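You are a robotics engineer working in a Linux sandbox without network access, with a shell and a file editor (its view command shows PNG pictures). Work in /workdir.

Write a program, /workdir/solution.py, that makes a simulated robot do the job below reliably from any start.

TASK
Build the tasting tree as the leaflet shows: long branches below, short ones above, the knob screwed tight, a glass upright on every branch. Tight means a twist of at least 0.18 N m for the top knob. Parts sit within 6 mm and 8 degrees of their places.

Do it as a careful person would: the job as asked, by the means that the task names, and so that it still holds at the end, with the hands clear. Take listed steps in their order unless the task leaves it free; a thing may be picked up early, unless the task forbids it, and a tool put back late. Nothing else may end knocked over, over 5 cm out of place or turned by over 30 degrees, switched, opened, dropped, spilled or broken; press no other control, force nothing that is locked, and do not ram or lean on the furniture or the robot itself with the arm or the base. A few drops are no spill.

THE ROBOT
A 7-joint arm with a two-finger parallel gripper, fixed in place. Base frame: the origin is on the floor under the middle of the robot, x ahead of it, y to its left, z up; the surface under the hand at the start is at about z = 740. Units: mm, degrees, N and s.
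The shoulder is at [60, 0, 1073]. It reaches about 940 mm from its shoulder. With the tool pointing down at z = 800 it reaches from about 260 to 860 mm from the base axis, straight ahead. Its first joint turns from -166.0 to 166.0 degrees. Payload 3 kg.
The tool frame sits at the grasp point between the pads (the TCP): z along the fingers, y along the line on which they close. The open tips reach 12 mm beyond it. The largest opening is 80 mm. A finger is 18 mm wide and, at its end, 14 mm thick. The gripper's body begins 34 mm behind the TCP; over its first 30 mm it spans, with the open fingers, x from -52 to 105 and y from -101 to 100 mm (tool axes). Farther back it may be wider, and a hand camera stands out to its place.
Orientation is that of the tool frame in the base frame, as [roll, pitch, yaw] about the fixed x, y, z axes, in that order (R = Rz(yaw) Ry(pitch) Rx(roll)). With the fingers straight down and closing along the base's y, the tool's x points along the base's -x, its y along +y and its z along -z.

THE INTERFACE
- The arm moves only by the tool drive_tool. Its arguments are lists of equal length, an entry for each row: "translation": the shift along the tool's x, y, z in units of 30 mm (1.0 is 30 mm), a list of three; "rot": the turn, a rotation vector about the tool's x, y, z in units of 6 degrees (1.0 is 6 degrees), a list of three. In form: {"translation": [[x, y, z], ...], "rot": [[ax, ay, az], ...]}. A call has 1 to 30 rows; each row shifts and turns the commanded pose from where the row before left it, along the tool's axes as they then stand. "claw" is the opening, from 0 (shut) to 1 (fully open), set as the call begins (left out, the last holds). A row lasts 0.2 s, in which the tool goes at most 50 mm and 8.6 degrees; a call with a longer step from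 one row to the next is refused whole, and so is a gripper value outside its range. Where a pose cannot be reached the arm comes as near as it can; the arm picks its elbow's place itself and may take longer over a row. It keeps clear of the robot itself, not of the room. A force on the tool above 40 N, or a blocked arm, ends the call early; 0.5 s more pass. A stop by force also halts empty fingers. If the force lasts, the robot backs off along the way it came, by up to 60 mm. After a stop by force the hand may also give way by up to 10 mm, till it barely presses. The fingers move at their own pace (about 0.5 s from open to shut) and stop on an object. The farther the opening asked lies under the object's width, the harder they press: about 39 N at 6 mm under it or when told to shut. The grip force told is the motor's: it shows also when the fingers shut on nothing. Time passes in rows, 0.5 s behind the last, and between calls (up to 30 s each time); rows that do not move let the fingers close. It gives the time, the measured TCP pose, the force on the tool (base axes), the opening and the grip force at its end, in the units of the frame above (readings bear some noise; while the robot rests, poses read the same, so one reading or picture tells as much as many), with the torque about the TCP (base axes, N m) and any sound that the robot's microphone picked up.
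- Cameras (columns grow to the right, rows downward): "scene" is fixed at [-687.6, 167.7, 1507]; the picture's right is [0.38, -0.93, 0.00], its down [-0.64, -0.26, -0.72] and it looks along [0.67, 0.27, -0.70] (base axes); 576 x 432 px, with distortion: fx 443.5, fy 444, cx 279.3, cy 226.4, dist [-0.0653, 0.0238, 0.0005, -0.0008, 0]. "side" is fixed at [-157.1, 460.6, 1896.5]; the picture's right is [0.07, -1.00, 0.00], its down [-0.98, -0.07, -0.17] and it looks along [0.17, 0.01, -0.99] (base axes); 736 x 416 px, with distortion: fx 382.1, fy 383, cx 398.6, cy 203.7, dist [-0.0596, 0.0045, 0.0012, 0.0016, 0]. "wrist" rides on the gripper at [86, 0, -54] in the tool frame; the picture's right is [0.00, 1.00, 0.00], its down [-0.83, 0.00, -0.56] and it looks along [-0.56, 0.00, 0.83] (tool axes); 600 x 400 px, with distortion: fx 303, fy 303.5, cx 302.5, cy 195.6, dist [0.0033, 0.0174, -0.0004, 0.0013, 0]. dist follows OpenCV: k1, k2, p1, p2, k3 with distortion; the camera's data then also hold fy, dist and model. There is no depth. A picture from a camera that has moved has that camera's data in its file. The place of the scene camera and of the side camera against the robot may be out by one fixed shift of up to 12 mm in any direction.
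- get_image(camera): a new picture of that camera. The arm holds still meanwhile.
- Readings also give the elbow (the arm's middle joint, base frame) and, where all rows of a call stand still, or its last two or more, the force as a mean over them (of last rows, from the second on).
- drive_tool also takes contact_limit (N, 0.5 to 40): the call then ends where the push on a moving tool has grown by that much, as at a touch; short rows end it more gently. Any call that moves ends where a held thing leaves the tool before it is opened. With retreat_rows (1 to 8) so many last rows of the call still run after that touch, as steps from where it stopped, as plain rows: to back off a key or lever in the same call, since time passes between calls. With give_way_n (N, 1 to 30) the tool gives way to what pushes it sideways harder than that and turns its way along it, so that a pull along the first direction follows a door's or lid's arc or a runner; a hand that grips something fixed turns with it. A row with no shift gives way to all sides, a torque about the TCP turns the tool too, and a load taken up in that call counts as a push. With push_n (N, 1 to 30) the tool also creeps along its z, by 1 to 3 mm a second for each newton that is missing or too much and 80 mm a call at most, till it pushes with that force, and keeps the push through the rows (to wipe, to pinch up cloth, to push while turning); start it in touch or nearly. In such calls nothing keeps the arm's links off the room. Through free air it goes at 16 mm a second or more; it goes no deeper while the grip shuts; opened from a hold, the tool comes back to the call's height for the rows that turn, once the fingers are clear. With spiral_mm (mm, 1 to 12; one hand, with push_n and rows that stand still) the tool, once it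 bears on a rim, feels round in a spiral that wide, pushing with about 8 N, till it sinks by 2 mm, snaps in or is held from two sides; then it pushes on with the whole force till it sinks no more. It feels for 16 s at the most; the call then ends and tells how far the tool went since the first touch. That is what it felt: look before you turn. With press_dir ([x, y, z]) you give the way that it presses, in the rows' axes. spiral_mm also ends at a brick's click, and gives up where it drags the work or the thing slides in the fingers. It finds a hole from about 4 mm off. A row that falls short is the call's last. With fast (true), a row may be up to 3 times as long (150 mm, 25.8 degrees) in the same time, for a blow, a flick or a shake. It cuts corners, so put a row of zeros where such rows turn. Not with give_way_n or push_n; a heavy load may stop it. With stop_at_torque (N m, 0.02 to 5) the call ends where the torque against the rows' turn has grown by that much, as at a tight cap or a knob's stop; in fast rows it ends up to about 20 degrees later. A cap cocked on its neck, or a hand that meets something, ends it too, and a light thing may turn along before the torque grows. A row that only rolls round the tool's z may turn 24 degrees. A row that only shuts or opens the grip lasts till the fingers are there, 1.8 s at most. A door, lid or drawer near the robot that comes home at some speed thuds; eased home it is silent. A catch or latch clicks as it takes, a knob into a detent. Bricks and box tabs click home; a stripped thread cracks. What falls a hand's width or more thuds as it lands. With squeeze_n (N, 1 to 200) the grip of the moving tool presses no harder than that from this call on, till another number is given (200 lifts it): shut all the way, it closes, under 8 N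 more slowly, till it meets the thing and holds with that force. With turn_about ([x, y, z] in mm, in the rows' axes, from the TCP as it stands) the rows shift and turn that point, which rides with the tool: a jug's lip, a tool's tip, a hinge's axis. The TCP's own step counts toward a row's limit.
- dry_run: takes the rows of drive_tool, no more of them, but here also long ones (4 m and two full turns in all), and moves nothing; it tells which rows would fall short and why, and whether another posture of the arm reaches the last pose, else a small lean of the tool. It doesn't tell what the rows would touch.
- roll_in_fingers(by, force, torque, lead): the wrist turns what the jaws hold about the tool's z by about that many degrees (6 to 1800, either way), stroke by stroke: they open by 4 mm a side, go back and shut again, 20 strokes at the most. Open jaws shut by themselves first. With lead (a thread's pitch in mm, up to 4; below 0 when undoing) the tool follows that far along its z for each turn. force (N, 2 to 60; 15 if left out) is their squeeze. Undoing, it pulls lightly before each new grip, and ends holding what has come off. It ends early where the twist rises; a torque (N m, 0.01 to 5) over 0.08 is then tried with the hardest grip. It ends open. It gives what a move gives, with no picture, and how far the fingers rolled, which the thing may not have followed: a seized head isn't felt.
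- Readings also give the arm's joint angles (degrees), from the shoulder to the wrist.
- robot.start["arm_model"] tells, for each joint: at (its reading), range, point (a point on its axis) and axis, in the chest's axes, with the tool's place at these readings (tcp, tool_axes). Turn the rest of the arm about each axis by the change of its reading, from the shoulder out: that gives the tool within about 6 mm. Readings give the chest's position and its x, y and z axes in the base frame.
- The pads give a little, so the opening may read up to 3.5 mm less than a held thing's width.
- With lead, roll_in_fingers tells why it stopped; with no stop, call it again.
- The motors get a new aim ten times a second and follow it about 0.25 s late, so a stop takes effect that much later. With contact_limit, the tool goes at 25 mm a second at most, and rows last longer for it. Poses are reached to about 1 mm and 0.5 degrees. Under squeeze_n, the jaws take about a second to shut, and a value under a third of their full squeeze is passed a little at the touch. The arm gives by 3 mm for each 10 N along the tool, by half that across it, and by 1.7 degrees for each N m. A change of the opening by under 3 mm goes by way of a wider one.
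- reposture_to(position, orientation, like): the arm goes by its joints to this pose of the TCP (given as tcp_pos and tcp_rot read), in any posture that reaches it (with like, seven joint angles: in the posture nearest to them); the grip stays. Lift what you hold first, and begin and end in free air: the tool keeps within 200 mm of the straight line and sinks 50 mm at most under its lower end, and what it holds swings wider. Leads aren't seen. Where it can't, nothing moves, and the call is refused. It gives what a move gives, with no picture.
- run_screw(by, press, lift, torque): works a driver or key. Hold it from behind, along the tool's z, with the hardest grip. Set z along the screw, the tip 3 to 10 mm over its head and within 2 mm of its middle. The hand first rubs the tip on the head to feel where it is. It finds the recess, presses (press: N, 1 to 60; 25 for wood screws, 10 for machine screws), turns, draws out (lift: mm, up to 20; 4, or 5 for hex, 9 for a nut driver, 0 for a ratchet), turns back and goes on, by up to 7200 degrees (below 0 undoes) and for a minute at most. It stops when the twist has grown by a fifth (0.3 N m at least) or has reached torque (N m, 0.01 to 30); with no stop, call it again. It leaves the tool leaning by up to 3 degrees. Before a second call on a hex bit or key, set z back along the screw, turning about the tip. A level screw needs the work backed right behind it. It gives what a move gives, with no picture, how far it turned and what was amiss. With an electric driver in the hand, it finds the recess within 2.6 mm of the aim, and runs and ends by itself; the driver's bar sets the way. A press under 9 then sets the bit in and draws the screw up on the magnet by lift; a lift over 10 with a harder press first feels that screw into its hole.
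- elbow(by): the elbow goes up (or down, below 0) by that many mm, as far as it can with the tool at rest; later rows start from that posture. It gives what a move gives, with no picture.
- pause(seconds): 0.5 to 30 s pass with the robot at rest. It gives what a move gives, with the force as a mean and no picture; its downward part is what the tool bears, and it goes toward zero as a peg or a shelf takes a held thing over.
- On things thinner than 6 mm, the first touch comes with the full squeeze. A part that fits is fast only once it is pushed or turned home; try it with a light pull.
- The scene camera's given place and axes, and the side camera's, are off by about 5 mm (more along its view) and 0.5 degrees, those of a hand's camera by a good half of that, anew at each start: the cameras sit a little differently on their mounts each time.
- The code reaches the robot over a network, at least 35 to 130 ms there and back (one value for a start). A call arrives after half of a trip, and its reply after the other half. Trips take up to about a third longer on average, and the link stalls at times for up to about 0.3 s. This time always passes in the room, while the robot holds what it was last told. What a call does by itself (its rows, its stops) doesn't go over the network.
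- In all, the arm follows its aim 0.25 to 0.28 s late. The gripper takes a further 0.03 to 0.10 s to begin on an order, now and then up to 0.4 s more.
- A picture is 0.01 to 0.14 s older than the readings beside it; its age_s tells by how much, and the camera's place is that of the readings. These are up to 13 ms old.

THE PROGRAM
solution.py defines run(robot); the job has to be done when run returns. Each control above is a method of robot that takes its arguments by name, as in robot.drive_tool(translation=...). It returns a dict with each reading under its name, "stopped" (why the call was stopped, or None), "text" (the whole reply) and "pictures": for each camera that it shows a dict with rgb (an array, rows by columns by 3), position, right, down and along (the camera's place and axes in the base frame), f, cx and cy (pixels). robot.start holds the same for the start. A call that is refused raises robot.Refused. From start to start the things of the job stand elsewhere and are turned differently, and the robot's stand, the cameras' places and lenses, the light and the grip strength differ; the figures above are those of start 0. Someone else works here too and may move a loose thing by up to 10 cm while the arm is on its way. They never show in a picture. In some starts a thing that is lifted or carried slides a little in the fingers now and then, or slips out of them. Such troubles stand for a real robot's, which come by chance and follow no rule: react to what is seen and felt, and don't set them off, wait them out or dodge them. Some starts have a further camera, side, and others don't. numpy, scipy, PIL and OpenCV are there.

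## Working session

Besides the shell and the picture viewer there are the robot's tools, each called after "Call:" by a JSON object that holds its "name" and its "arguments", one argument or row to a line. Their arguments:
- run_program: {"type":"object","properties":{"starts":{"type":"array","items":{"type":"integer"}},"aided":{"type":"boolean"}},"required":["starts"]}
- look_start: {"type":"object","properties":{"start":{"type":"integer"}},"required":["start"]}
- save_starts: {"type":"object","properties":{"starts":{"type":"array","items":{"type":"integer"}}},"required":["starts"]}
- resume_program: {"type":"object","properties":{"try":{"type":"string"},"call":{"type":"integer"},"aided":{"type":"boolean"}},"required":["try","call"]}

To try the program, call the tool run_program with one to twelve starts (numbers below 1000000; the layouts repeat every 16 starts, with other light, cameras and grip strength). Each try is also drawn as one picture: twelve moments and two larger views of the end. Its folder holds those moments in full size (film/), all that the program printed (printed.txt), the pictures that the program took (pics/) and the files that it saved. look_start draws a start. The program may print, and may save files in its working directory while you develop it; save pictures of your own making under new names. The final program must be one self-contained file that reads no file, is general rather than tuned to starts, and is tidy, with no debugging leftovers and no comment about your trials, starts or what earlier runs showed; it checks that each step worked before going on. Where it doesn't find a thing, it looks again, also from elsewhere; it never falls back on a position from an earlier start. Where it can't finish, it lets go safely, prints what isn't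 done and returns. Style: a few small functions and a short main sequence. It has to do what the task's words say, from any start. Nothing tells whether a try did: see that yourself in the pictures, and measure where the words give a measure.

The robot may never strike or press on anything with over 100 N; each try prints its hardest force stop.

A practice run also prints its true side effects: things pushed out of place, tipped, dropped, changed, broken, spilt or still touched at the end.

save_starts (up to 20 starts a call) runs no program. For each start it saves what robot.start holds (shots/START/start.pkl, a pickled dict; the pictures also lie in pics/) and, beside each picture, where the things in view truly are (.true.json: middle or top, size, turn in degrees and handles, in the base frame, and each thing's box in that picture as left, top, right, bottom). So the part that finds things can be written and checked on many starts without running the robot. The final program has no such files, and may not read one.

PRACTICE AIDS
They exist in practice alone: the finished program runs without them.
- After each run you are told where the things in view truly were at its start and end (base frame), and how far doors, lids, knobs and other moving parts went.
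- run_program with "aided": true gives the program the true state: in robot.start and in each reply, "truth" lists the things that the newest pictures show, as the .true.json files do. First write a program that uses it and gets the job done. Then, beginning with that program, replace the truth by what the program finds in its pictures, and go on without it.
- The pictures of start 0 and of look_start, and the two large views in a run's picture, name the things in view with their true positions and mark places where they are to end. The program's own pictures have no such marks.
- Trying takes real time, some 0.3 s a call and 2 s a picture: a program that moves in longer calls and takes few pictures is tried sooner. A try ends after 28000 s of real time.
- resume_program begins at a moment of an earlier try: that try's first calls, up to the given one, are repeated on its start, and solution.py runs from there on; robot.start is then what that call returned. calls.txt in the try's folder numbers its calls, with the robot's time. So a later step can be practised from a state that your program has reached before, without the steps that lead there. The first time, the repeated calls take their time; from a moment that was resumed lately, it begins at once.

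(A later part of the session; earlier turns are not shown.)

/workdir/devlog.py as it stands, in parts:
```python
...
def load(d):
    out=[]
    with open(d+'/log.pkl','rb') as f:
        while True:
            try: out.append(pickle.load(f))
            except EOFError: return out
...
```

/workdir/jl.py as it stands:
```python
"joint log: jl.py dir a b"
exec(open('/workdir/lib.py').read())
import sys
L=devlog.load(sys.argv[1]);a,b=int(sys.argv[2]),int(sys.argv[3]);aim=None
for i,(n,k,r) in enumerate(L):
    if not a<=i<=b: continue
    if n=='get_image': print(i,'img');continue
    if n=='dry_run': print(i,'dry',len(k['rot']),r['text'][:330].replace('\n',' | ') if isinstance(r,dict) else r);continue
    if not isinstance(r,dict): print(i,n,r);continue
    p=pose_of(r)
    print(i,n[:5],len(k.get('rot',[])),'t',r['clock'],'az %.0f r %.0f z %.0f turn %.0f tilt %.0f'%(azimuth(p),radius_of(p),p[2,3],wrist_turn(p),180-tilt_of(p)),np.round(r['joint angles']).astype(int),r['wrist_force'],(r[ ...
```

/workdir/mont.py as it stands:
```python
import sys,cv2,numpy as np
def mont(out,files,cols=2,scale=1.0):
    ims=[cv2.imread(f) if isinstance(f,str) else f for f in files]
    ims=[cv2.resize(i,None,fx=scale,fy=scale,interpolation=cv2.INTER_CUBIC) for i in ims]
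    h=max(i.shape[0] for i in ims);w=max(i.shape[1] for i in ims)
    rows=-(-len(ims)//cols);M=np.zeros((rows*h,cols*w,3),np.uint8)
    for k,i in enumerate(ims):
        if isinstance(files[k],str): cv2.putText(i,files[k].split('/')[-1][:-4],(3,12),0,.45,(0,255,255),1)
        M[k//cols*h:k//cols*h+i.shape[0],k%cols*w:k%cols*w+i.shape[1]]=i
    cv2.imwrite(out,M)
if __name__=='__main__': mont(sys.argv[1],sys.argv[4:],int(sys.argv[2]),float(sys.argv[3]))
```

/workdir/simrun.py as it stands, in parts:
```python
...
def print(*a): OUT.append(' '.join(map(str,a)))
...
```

```bash
cd /workdir; head -32 runs/029_start17/printed.txt | cut -c1-200; python jl.py runs/029_start17 103 172 | cut -c1-260 | grep -v img
```

```text
  calibrate foot #0 [-2.46  2.19  0.8   0.    0.   -7.18] 0.73/1565
  refit long branch #1 [-3.03  1.81 -0.44  0.02  0.95  5.26] -0.01/877
  refit long branch #2 [ 3.17  3.97  1.05 -0.   -1.29  4.54] -0.04/772
  refit long branch #3 [-0.8   0.66  0.16 -0.03 -0.4  -4.98] -0.02/861
  refit long branch #4 [ 4.49 -2.1   0.07 -0.01  0.01  4.07] -0.02/760
SCENARIO 17
WAY [-15. -75.   0.]
Moving the foot to where the tree has room.
  refit foot #5 [ 0.26 -0.06  0.    0.    0.    0.4 ] 0.78/421
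carried t 58.9 F [  0.4  -1.  -23. ] w 7.8 [ 0.08  1.39 12.4  -0.1  -0.1   0.05]  
foot down t 61.7 F [ -0.25  -0.15 -23.41] w 7.8 [-0.52 -0.11 -0.5  -0.1  -0.    0.05]  
  refit foot #6 [-0.9  -0.67  0.    0.    0.   -0.42] 0.72/1565
  refit long branch #7 [-0.75 -0.23 -0.21 -0.03  0.48 -0.41] -0.00/871
  refit long branch #8 [ 2.7   3.91  0.1  -0.03  0.33  5.21] -0.02/764
  refit long branch #9 [ 3.1   0.22  0.46 -0.05 -0.45  3.02] 0.05/868
  refit long branch #10 [ 3.17  1.98 -0.38  0.12  0.34  5.93] 0.02/742
  refit foot #11 [0.26 0.44 0.   0.   0.   0.48] 0.73/1566
  refit long branch #12 [-0.53 -0.22 -0.14  0.01  0.41  0.1 ] -0.00/872
  refit long branch #13 [ 1.7   4.2   0.05  0.   -0.26  4.48] -0.04/749
  refit long branch #14 [ 4.22 -2.33  0.42 -0.01 -0.06  4.07] 0.04/887
  refit long branch #15 [ 2.52  2.93  0.04 -0.    0.01  4.46] 0.00/757
['k', 's', 'h', 's', 'l', 's', 'l', 's', 'l', 'g', 'g', 'g', 'l', 'g', 'g', 'g', 'g', 'g', 's']
Moving a short branch to a free spot.
  refit short branch #16 [-0.57 -0.87  0.    0.    0.    0.12] 0.75/213
shut t 145.5 F [ 0.2   0.04 -0.12] w 7.0 [-0.39 -0.03 -0.4   0.07  0.    0.16]  
set down t 164.5 F [-0.3  0.8  0.2] w 7.0 [ 0.14  0.19  0.1  -0.19 -0.   -0.06] row 8: the force on the tool changed by 
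  refit short branch #17 [ 0.03 -0.15  0.    0.    0.   -0.05] 0.70/187
Moving a short branch to a free spot.
  refit short branch #18 [-0.68 -0.97  0.    0.    0.    0.26] 0.77/202
shut t 187.9 F [0.19 0.18 0.04] w 7.6 [ 0.64  0.72  0.8  -0.1   0.3   0.23]  
set down t 204.7 F [-0.7  0.2  0.1] w 7.6 [ 0.22  0.55 -0.4   0.3   0.1  -0.02] row 8: the force on the tool changed by 
  refit short branch #19 [-0.69 -0.28  0.    0.    0.   -0.2 ] 0.74/198
103 drive 11 t 260.0 az 78 r 464 z 876 turn 89 tilt 9 [ 30   9  45 144   5  29 -96] [0.3, -0.3, 0.2]  
105 drive 15 t 264.5 az 78 r 520 z 1089 turn 45 tilt 0 [ 22  -9  53 122   8  64 -51] [-0.5, -0.3, 0.2]  
106 repos 0 t 266.9 az 78 r 520 z 1090 turn 45 tilt 0 [ 76  -6   1 122   0  63 -45] [0.1, -0.7, 0.3]  
107 dry 5 every row is in reach
108 dry 6 would fall short: row 3 (row 3: the arm would meet the robot's body; short by 38.0 mm and 1.0 degrees; another posture of the arm reaches the last pose)
109 dry 8 every row is in reach
110 drive 21 t 271.8 az 119 r 470 z 968 turn -32 tilt 0 [151  -5 -32 141  -4  44  35] [-0.1, 0.1, 0.2]  
111 drive 9 t 272.7 az 119 r 470 z 968 turn -32 tilt 0 [151  -5 -32 141  -4  44  35] [0.5, 1.1, 0.1]  
112 drive 5 t 274.3 az 119 r 470 z 968 turn -32 tilt 0 [151  -5 -32 141  -4  44  35] [-0.4, -0.6, -0.1]  
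113 drive 3 t 275.8 az 119 r 470 z 968 turn -32 tilt 0 [151  -5 -32 141  -4  44  35] [0.1, 0.0, 0.0]  
114 drive 9 t 278.5 az 110 r 492 z 1186 turn 0 tilt 17 [135  -1 -25 100   0  98   0] [-0.3, 0.0, 0.6]  
116 drive 8 t 280.9 az 85 r 494 z 1186 turn -0 tilt 17 [118  -1 -32 100   0  98   0] [-0.6, 0.8, 0.0]  
118 drive 8 t 283.5 az 60 r 495 z 1183 turn 0 tilt 17 [100  -1 -40 100   0  97   0] [0.6, 1.0, 0.0]  
120 drive 8 t 285.9 az 35 r 494 z 1184 turn -0 tilt 17 [ 85  -1 -49 100  -1  97   1] [-0.2, 0.0, 0.0]  
122 drive 17 t 291.0 az 62 r 510 z 1072 turn 88 tilt 8 [102  -7 -36 125 -14  63 -77] [0.0, 0.0, 0.4]  
123 drive 16 t 294.8 az 86 r 525 z 964 turn 171 tilt 0 [ 109    5  -24  130    3   45 -173] [-0.8, 0.5, 0.5]  
125 drive 15 t 298.7 az 89 r 470 z 971 turn 88 tilt 25 [108  -2 -12 138 -32  54 -59] [0.3, 0.2, -0.7]  
127 drive 16 t 302.7 az 87 r 416 z 963 turn 0 tilt 0 [103 -13 -16 151  -6  43   4] [0.9, 0.9, 0.3]  
129 drive 15 t 306.5 az 85 r 474 z 972 turn -78 tilt 25 [ 94   0 -16 134  28  58  53] [0.0, 0.4, 0.9]  
131 dry 4 every row is in reach
132 dry 6 every row is in reach
133 drive 22 t 319.0 az 118 r 465 z 956 turn -45 tilt 4 [110  -3   7 140   4  45  41] [0.5, -0.1, -0.2]  
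134 drive 13 t 321.4 az 120 r 466 z 956 turn -43 tilt 2 [158  -4 -39 141  -2  44  44] [0.3, -0.4, 0.9]  
135 drive 5 t 323.0 az 120 r 466 z 956 turn -43 tilt 3 [158  -4 -39 141  -1  44  44] [0.7, 0.5, 0.9]  
136 drive 3 t 324.5 az 120 r 466 z 956 turn -43 tilt 3 [158  -4 -39 141  -1  44  44] [-0.1, 0.1, -0.3]  
137 drive 15 t 328.1 az 119 r 519 z 1091 turn 45 tilt 0 [143  -6 -23 122  -3  63 -43] [-0.1, -0.5, -0.7]  
138 reposture_to ('it found no way there; nothing moved',)
139 drive 5 t 329.8 az 119 r 519 z 1091 turn 45 tilt 0 [143  -6 -23 122  -3  63 -43] [0.1, 0.8, 0.4]  
140 drive 3 t 331.3 az 119 r 519 z 1091 turn 45 tilt 0 [143  -6 -23 122  -3  63 -43] [0.7, -1.2, 0.4]  
141 drive 11 t 334.3 az 110 r 495 z 1186 turn 0 tilt 17 [133  -1 -23 100   0  98   0] [0.0, 0.0, -0.1]  
143 drive 8 t 336.7 az 85 r 494 z 1185 turn 0 tilt 17 [116  -1 -31 100   0  98   0] [0.6, 0.0, 1.3]  
145 drive 8 t 339.2 az 60 r 495 z 1185 turn -0 tilt 17 [100  -1 -39 100   0  98   1] [-0.2, 0.4, -0.2]  
147 drive 8 t 341.7 az 35 r 495 z 1187 turn 0 tilt 17 [ 83  -1 -48 100   0  98   0] [0.1, -0.5, -0.1]  
149 drive 17 t 347.0 az 61 r 510 z 1070 turn 89 tilt 8 [100  -7 -35 126 -14  62 -78] [0.2, -0.4, 0.1]  
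150 drive 16 t 350.8 az 86 r 525 z 963 turn 171 tilt 0 [ 108    5  -22  130    2   45 -173] [0.4, -0.1, 0.6]  
152 drive 15 t 354.6 az 89 r 472 z 971 turn 88 tilt 25 [107  -2 -11 137 -32  54 -60] [0.1, -0.5, 0.6]  
154 drive 16 t 358.7 az 87 r 417 z 964 turn -0 tilt 0 [100 -13 -13 151  -4  42   3] [0.1, 1.1, -0.4]  
156 drive 15 t 362.5 az 85 r 474 z 972 turn -78 tilt 25 [ 91   0 -13 134  28  58  53] [0.0, -0.2, 0.1]  
158 dry 4 every row is in reach
159 dry 6 every row is in reach
160 drive 22 t 378.6 az 122 r 466 z 953 turn -40 tilt 1 [ 10   9 111 142 -13  43  49] [1.4, 0.8, -0.6]  
161 drive 7 t 380.6 az 122 r 519 z 1090 turn -39 tilt 0 [  9  13 116 122 -12  65  49] [0.6, -0.6, 0.1]  
162 reposture_to ('it found no way there; nothing moved',)
163 drive 5 t 382.3 az 122 r 519 z 1091 turn -39 tilt 0 [  9  13 116 122 -12  65  49] [0.3, 0.1, 0.4]  
164 drive 3 t 383.6 az 122 r 519 z 1091 turn -39 tilt 0 [  9  13 116 122 -12  65  49] [-0.1, 0.4, -0.2]  
165 drive 15 t 387.4 az 122 r 519 z 1090 turn 45 tilt 0 [ 24  26 106 121 -26  69 -25] [0.2, 0.0, -0.7]  
166 reposture_to ('it found no way there; nothing moved',)
167 drive 5 t 389.1 az 122 r 519 z 1090 turn 45 tilt 0 [ 24  26 106 121 -26  69 -25] [-0.5, -0.2, 0.5]  
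168 drive 3 t 390.6 az 122 r 519 z 1090 turn 45 tilt 0 [ 24  26 106 121 -26  69 -25] [-0.3, 0.7, 0.6]  
169 drive 1 t 391.4 az 122 r 519 z 1090 turn 45 tilt 0 [ 24  26 106 121 -26  69 -25] [-0.2, 0.7, 0.0]  
170 reposture_to ('it found no way there; nothing moved',)
171 drive 5 t 393.1 az 122 r 519 z 1090 turn 45 tilt 0 [ 24  26 106 121 -26  69 -25] [0.4, -0.2, -0.3]  
172 drive 3 t 394.6 az 122 r 519 z 1090 turn 45 tilt 0 [ 24  26 106 121 -26  69 -25] [0.9, -0.1, -0.5]  
```

```bash
cd /workdir; python - <<'P'
import devlog
L=devlog.load('runs/029_start17')
for i in (110,111,133,134,160): print(i,L[i][2]['text'][:900].replace('\n',' | '),'\n')
print(L[138][1],L[106][1])
L=devlog.load('runs/029_start230')
for i,(n,k,r) in enumerate(L):
    if isinstance(r,dict) and 'body' in r['text']: print(i,n,[l for l in r['text'].split('\n') if 'body' in l])
P
python mont.py v/a.png 2 1.3 runs/029_start17/pics/000_scene.png runs/029_start17/pics/000_side.png 2>/dev/null || ls runs/029_start17 runs/029_start17/pics | head -30
```

```text
110 clock: 271.8 | tcp_pos: [-167.6, 411.6, 967.9] | tcp_rot: [-179.7, 0.1, -92.7] | wrist_force: [-0.1, 0.1, 0.2] | torque: [-0.02, -0.01, -0.01] | gripper_width: 19.8 | gripper_force: 0.1 | joint angles: [151.3, -5.4, -32.4, 140.6, -4.5, 44.1, 35.0] | elbow: [49.0, 58.6, 1393.3] | out of reach, approached as far as the arm can: row 12 (row 12: the arm would meet the robot's body; short by 25.0 mm and 2.0 degrees) | joints allow a turn about the tool's z of: [20.0, -240.0] | chest position: [-0.1, 0.1, 1073.1] | chest axes: [[1.0, 0.0001, 0.0], [-0.0001, 1.0, 0.0], [0.0, 0.0, 1.0]] 

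111 clock: 272.7 | tcp_pos: [-167.7, 411.6, 967.9] | tcp_rot: [-179.8, 0.0, -92.6] | wrist_force: [0.5, 1.1, 0.1] | torque: [-0.01, -0.01, -0.01] | gripper_width: 19.8 | gripper_force: 0.1 | joint angles: [151.3, -5.4, -32.4, 140.6, -4.5, 44.1, 34.9] | elbow: [46.6, 57.3, 1392.4] | out of reach, approached as far as the arm can: row 1 (row 1: the arm would meet the robot's body; short by 35.0 mm and 3.0 degrees) | joints allow a turn about the tool's z of: [20.0, -240.0] | chest position: [-0.1, 0.1, 1073.1] | chest axes: [[1.0, 0.0, 0.0], [0.0, 1.0, 0.0], [0.0, 0.0, 1.0]] 

133 clock: 319.0 | tcp_pos: [-157.4, 411.2, 956.5] | tcp_rot: [179.8, -3.5, -106.9] | wrist_force: [0.5, -0.1, -0.2] | torque: [0.0, 0.01, -0.02] | gripper_width: 20.0 | gripper_force: 0.1 | joint angles: [109.8, -3.2, 7.4, 140.5, 4.2, 45.2, 41.1] | elbow: [29.0, 57.4, 1391.5] | out of reach, approached as far as the arm can: row 12 (row 12: the arm would meet the robot's body; short by 17.0 mm and 4.0 degrees) | joints allow a turn about the tool's z of: [70.0, -250.0] | chest position: [-0.1, 0.1, 1073.1] | chest axes: [[1.0, 0.0001, 0.0], [-0.0001, 1.0, 0.0], [0.0, 0.0, 1.0]] 

134 clock: 321.4 | tcp_pos: [-169.7, 405.6, 955.9] | tcp_rot: [-179.9, -2.4, -103.5] | wrist_force: [0.3, -0.4, 0.9] | torque: [-0.01, -0.05, 0.03] | gripper_width: 20.0 | gripper_force: 0.2 | joint angles: [158.2, -4.1, -39.1, 140.7, -1.5, 44.4, 43.7] | elbow: [41.3, 62.1, 1391.5] | out of reach, approached as far as the arm can: row 3 (row 3: the arm would meet the robot's body; short by 14.0 mm and 4.0 degrees) | joints allow a turn about the tool's z of: [20.0, -250.0] | chest position: [-0.1, 0.1, 1073.1] | chest axes: [[1.0, 0.0, 0.0], [0.0, 1.0, 0.0], [0.0, 0.0, 1.0]] 

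160 clock: 378.6 | tcp_pos: [-186.4, 395.1, 952.9] | tcp_rot: [-179.6, -0.5, -98.1] | wrist_force: [1.4, 0.8, -0.6] | torque: [0.0, 0.02, 0.02] | gripper_width: 20.0 | gripper_force: 0.0 | joint angles: [10.2, 9.2, 111.4, 141.6, -12.6, 43.1, 49.2] | elbow: [67.1, 77.7, 1390.4] | out of reach, approached as far as the arm can: row 14 (row 14: the arm would meet the robot's body; short by 8.0 mm and 2.0 degrees) | joints allow a turn about the tool's z of: [0.0, -290.0] | chest position: [-0.1, 0.1, 1073.1] | chest axes: [[1.0, 0.0, -0.0001], [0.0, 1.0, 0.0], [0.0001, 0.0, 1.0]] 

{'position': [-196.24830929013962, 452.478512181457, 1090.0], 'like': [119.52381033361581, 0, 0, 120, 0, 60, -45.0], 'orientation': [180.0, 1.2722218725854067e-14, -15.476189666384192]} {'position': [170.93265798647917, 508.02947295610204, 1090.0], 'like': [77.68231018307796, 0, 0, 120, 0, 60, -45.0], 'orientation': [180.0, 1.2722218725854067e-14, -57.31768981692204]}
22 drive_tool ["out of reach, approached as far as the arm can: row 2 (row 2: the arm would meet the robot's body; short by 7.0 mm and 4.0 degrees)"]
23 drive_tool ["out of reach, approached as far as the arm can: row 1 (row 1: the arm would meet the robot's body; short by 4.0 mm and 2.0 degrees)"]
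43 dry_run ["would fall short: row 7 (row 7: the arm would meet the robot's body; short by 9.0 mm and 0.0 degrees; another posture of the arm reaches the last pose)"]
44 dry_run ["would fall short: row 2, 3, 4 (row 2: the arm would meet the robot's body; short by 62.0 mm and 4.0 degrees; another posture of the arm reaches the last pose)"]
45 dry_run ["would fall short: row 2, 3, 4 (row 2: the arm would meet the robot's body; short by 91.0 mm and 8.0 degrees; another posture of the arm reaches the last pose)"]
136 dry_run ["would fall short: row 2, 3, 4 (row 2: the arm would meet the robot's body; short by 86.0 mm and 17.0 degrees; another posture of the arm reaches the last pose)"]
137 dry_run ["would fall short: row 2, 3, 4 (row 2: the arm would meet the robot's body; short by 116.0 mm and 22.0 degrees; another posture of the arm reaches the last pose)"]
138 dry_run ["would fall short: row 2, 3, 4 (row 2: the arm would meet the robot's body; short by 74.0 mm and 14.0 degrees; another posture of the arm reaches the last pose)"]
139 dry_run ["would fall short: row 2, 3, 4 (row 2: the arm would meet the robot's body; short by 95.0 mm and 19.0 degrees; another posture of the arm reaches the last pose)"]
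140 dry_run ["would fall short: row 2, 3, 4 (row 2: the arm would meet the robot's body; short by 118.0 mm and 22.0 degrees; another posture of the arm reaches the last pose)"]
141 dry_run ["would fall short: row 2, 3, 4 (row 2: the arm would meet the robot's body; short by 141.0 mm and 28.0 degrees; another posture of the arm reaches the last pose)"]
142 dry_run ["would fall short: row 2, 3, 4 (row 2: the arm would meet the robot's body; short by 140.0 mm and 28.0 degrees; another posture of the arm reaches the last pose)"]
143 dry_run ["would fall short: row 2, 3, 4 (row 2: the arm would meet the robot's body; short by 60.0 mm and 12.0 degrees; another posture of the arm reaches the last pose)"]
144 dry_run ["would fall short: row 2, 3, 4 (row 2: the arm would meet the robot's body; short by 19.0 mm and 4.0 degrees; another posture of the arm reaches the last pose)"]
145 dry_run ["would fall short: row 2, 3, 4 (row 2: the arm would meet the robot's body; short by 62.0 mm and 12.0 degrees; another posture of the arm reaches the last pose)"]
166 dry_run ["would fall short: row 6, 7, 8 (row 6: the arm would meet the robot's body; short by 46.0 mm and 29.0 degrees; another posture of the arm reaches the last pose)"]
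167 dry_run ["would fall short: row 6, 7, 8 (row 6: the arm would meet the robot's body; short by 64.0 mm and 40.0 degrees; another posture of the arm reaches the last pose)"]
168 dry_run ["would fall short: row 6, 7, 8 (row 6: the arm would meet the robot's body; short by 34.0 mm and 22.0 degrees; another posture of the arm reaches the last pose)"]
169 dry_run ["would fall short: row 6, 7, 8 (row 6: the arm would meet the robot's body; short by 48.0 mm and 29.0 degrees; another posture of the arm reaches the last pose)"]
170 dry_run ["would fall short: row 6, 7, 8 (row 6: the arm would meet the robot's body; short by 66.0 mm and 40.0 degrees; another posture of the arm reaches the last pose)"]
171 dry_run ["would fall short: row 5, 6, 7, 8 (row 5: the arm would meet the robot's body; short by 12.0 mm and 7.0 degrees; another posture of the arm reaches the last pose)"]
172 dry_run ["would fall short: row 5, 6, 7, 8 (row 5: the arm would meet the robot's body; short by 12.0 mm and 7.0 degrees; another posture of the arm reaches the last pose)"]
173 dry_run ["would fall short: row 6, 7, 8 (row 6: the arm would meet the robot's body; short by 28.0 mm and 19.0 degrees; another posture of the arm reaches the last pose)"]
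174 dry_run ["would fall short: row 6, 7, 8 (row 6: the arm would meet the robot's body; short by 46.0 mm and 29.0 degrees; another posture of the arm reaches the last pose)"]
175 dry_run ["would fall short: row 6, 7, 8 (row 6: the arm would meet the robot's body; short by 64.0 mm and 40.0 degrees; another posture of the arm reaches the last pose)"]
176 dry_run ["would fall short: row 6, 7, 8 (row 6: the arm would meet the robot's body; short by 34.0 mm and 22.0 degrees; another posture of the arm reaches the last pose)"]
177 dry_run ["would fall short: row 6, 7, 8 (row 6: the arm would meet the robot's body; short by 48.0 mm and 29.0 degrees; another posture of the arm reaches the last pose)"]
178 dry_run ["would fall short: row 6, 7, 8 (row 6: the arm would meet the robot's body; short by 66.0 mm and 40.0 degrees; another posture of the arm reaches the last pose)"]
179 dry_run ["would fall short: row 5, 6, 7, 8 (row 5: the arm would meet the robot's body; short by 12.0 mm and 7.0 degrees; another posture of the arm reaches the last pose)"]
180 dry_run ["would fall short: row 5, 6, 7, 8 (row 5: the arm would meet the robot's body; short by 12.0 mm and 7.0 degrees; another posture of the arm reaches the last pose)"]
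181 dry_run ["would fall short: row 6, 7, 8 (row 6: the arm would meet the robot's body; short by 28.0 mm and 19.0 degrees; another posture of the arm reaches the last pose)"]
```

View /workdir/runs/029_start17/film.png

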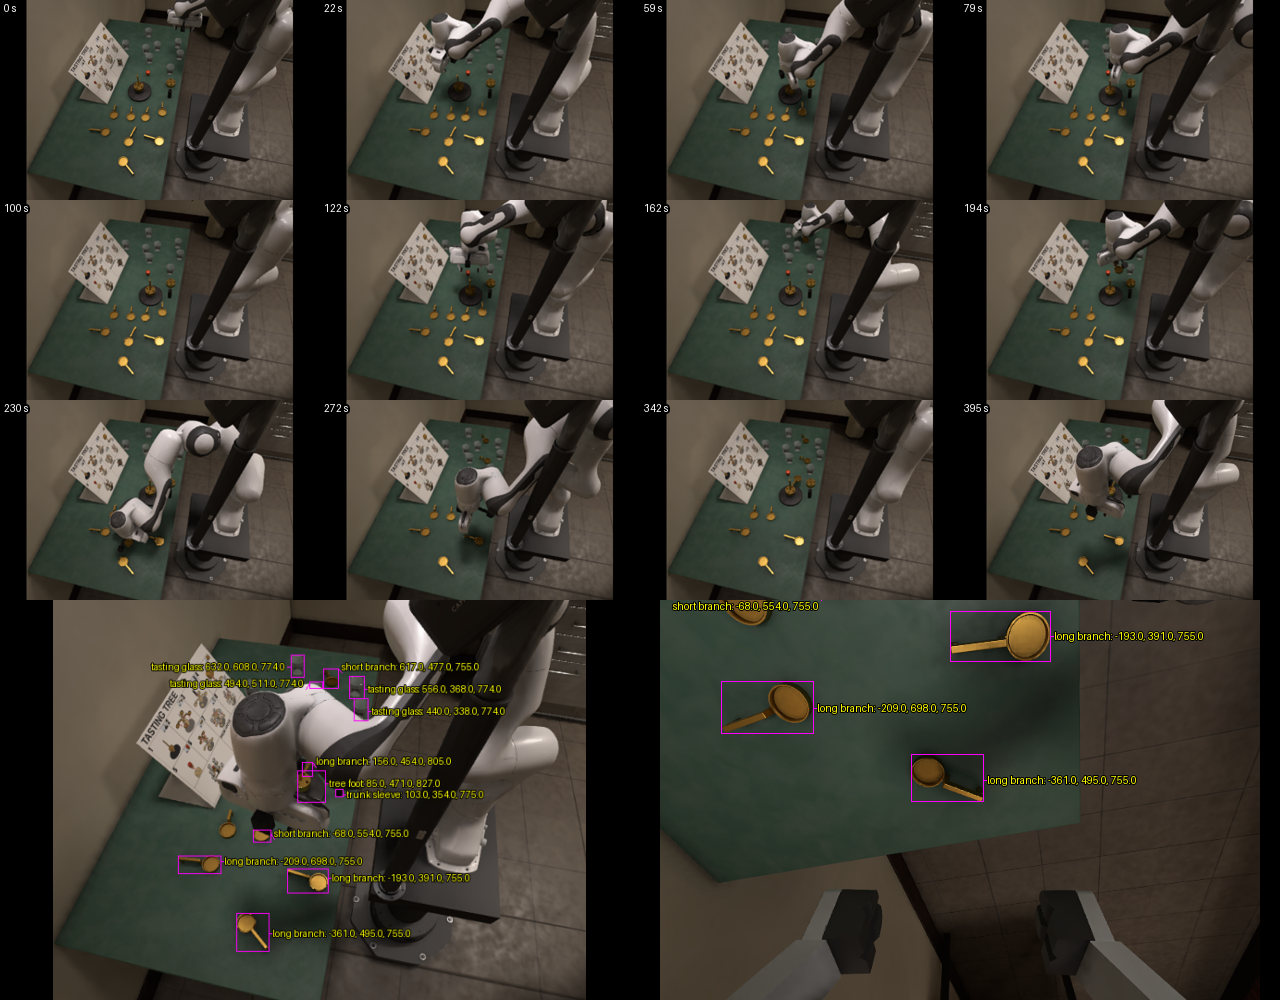

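```bash
cd /workdir; ls shots | tr '\n' ' '; ls shots/17/pics shots/0/pics; python - <<'P'
import pickle,glob,cv2,numpy as np
from mont import mont
fs=[]
for s in (0,1,2,3,4,6,17,230,35):
    try: d=pickle.load(open(f'shots/{s}/start.pkl','rb'))
    except Exception as e: print(s,e);continue
    P=d['pictures'];print(s,{k:np.round(v['position']).tolist() for k,v in P.items()})
    im=(255*(P['scene']['rgb'][:,:,::-1]/255.)**.6).astype(np.uint8);cv2.imwrite(f'v/sc{s}.png',im);fs.append(f'v/sc{s}.png')
import os;os.system('python mont.py v/a.png 3 1 '+' '.join(fs))
P
```

```text
0 1 10 1003 101 11 12 13 14 15 16 17 2 20010 230 3 333333 35 4 4007 5 52 6 7 777777 8 9 912349 shots/0/pics:
000_scene.json
000_scene.png
000_scene.true.json
000_side.json
000_side.png
000_side.true.json
000_wrist.json
000_wrist.png
000_wrist.true.json

shots/17/pics:
000_scene.json
000_scene.png
000_scene.true.json
000_side.json
000_side.png
000_side.true.json
000_wrist.json
000_wrist.png
000_wrist.true.json
0 {'scene': [-688.0, 168.0, 1507.0], 'wrist': [263.0, 402.0, 1109.0], 'side': [-157.0, 461.0, 1896.0]}
1 {'scene': [-672.0, 126.0, 1494.0], 'wrist': [401.0, 205.0, 1076.0], 'side': [171.0, 233.0, 1931.0]}
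2 {'scene': [869.0, -291.0, 1551.0], 'wrist': [292.0, 306.0, 1099.0], 'side': [781.0, 303.0, 1851.0]}
3 {'scene': [-476.0, 245.0, 1681.0], 'wrist': [137.0, 392.0, 1070.0], 'side': [271.0, 351.0, 1876.0]}
4 {'scene': [1177.0, 119.0, 1589.0], 'wrist': [95.0, 435.0, 1085.0], 'side': [320.0, 55.0, 2156.0]}
6 {'scene': [849.0, 161.0, 1543.0], 'wrist': [311.0, 118.0, 1113.0], 'side': [-11.0, 125.0, 1846.0]}
17 {'scene': [-528.0, 303.0, 1707.0], 'wrist': [356.0, 340.0, 1047.0], 'side': [224.0, 46.0, 2242.0]}
230 {'scene': [-584.0, 267.0, 1566.0], 'wrist': [330.0, 129.0, 1084.0], 'side': [259.0, 214.0, 1874.0]}
35 {'scene': [621.0, 244.0, 1708.0], 'wrist': [371.0, 159.0, 1047.0], 'side': [13.0, 350.0, 1889.0]}
```

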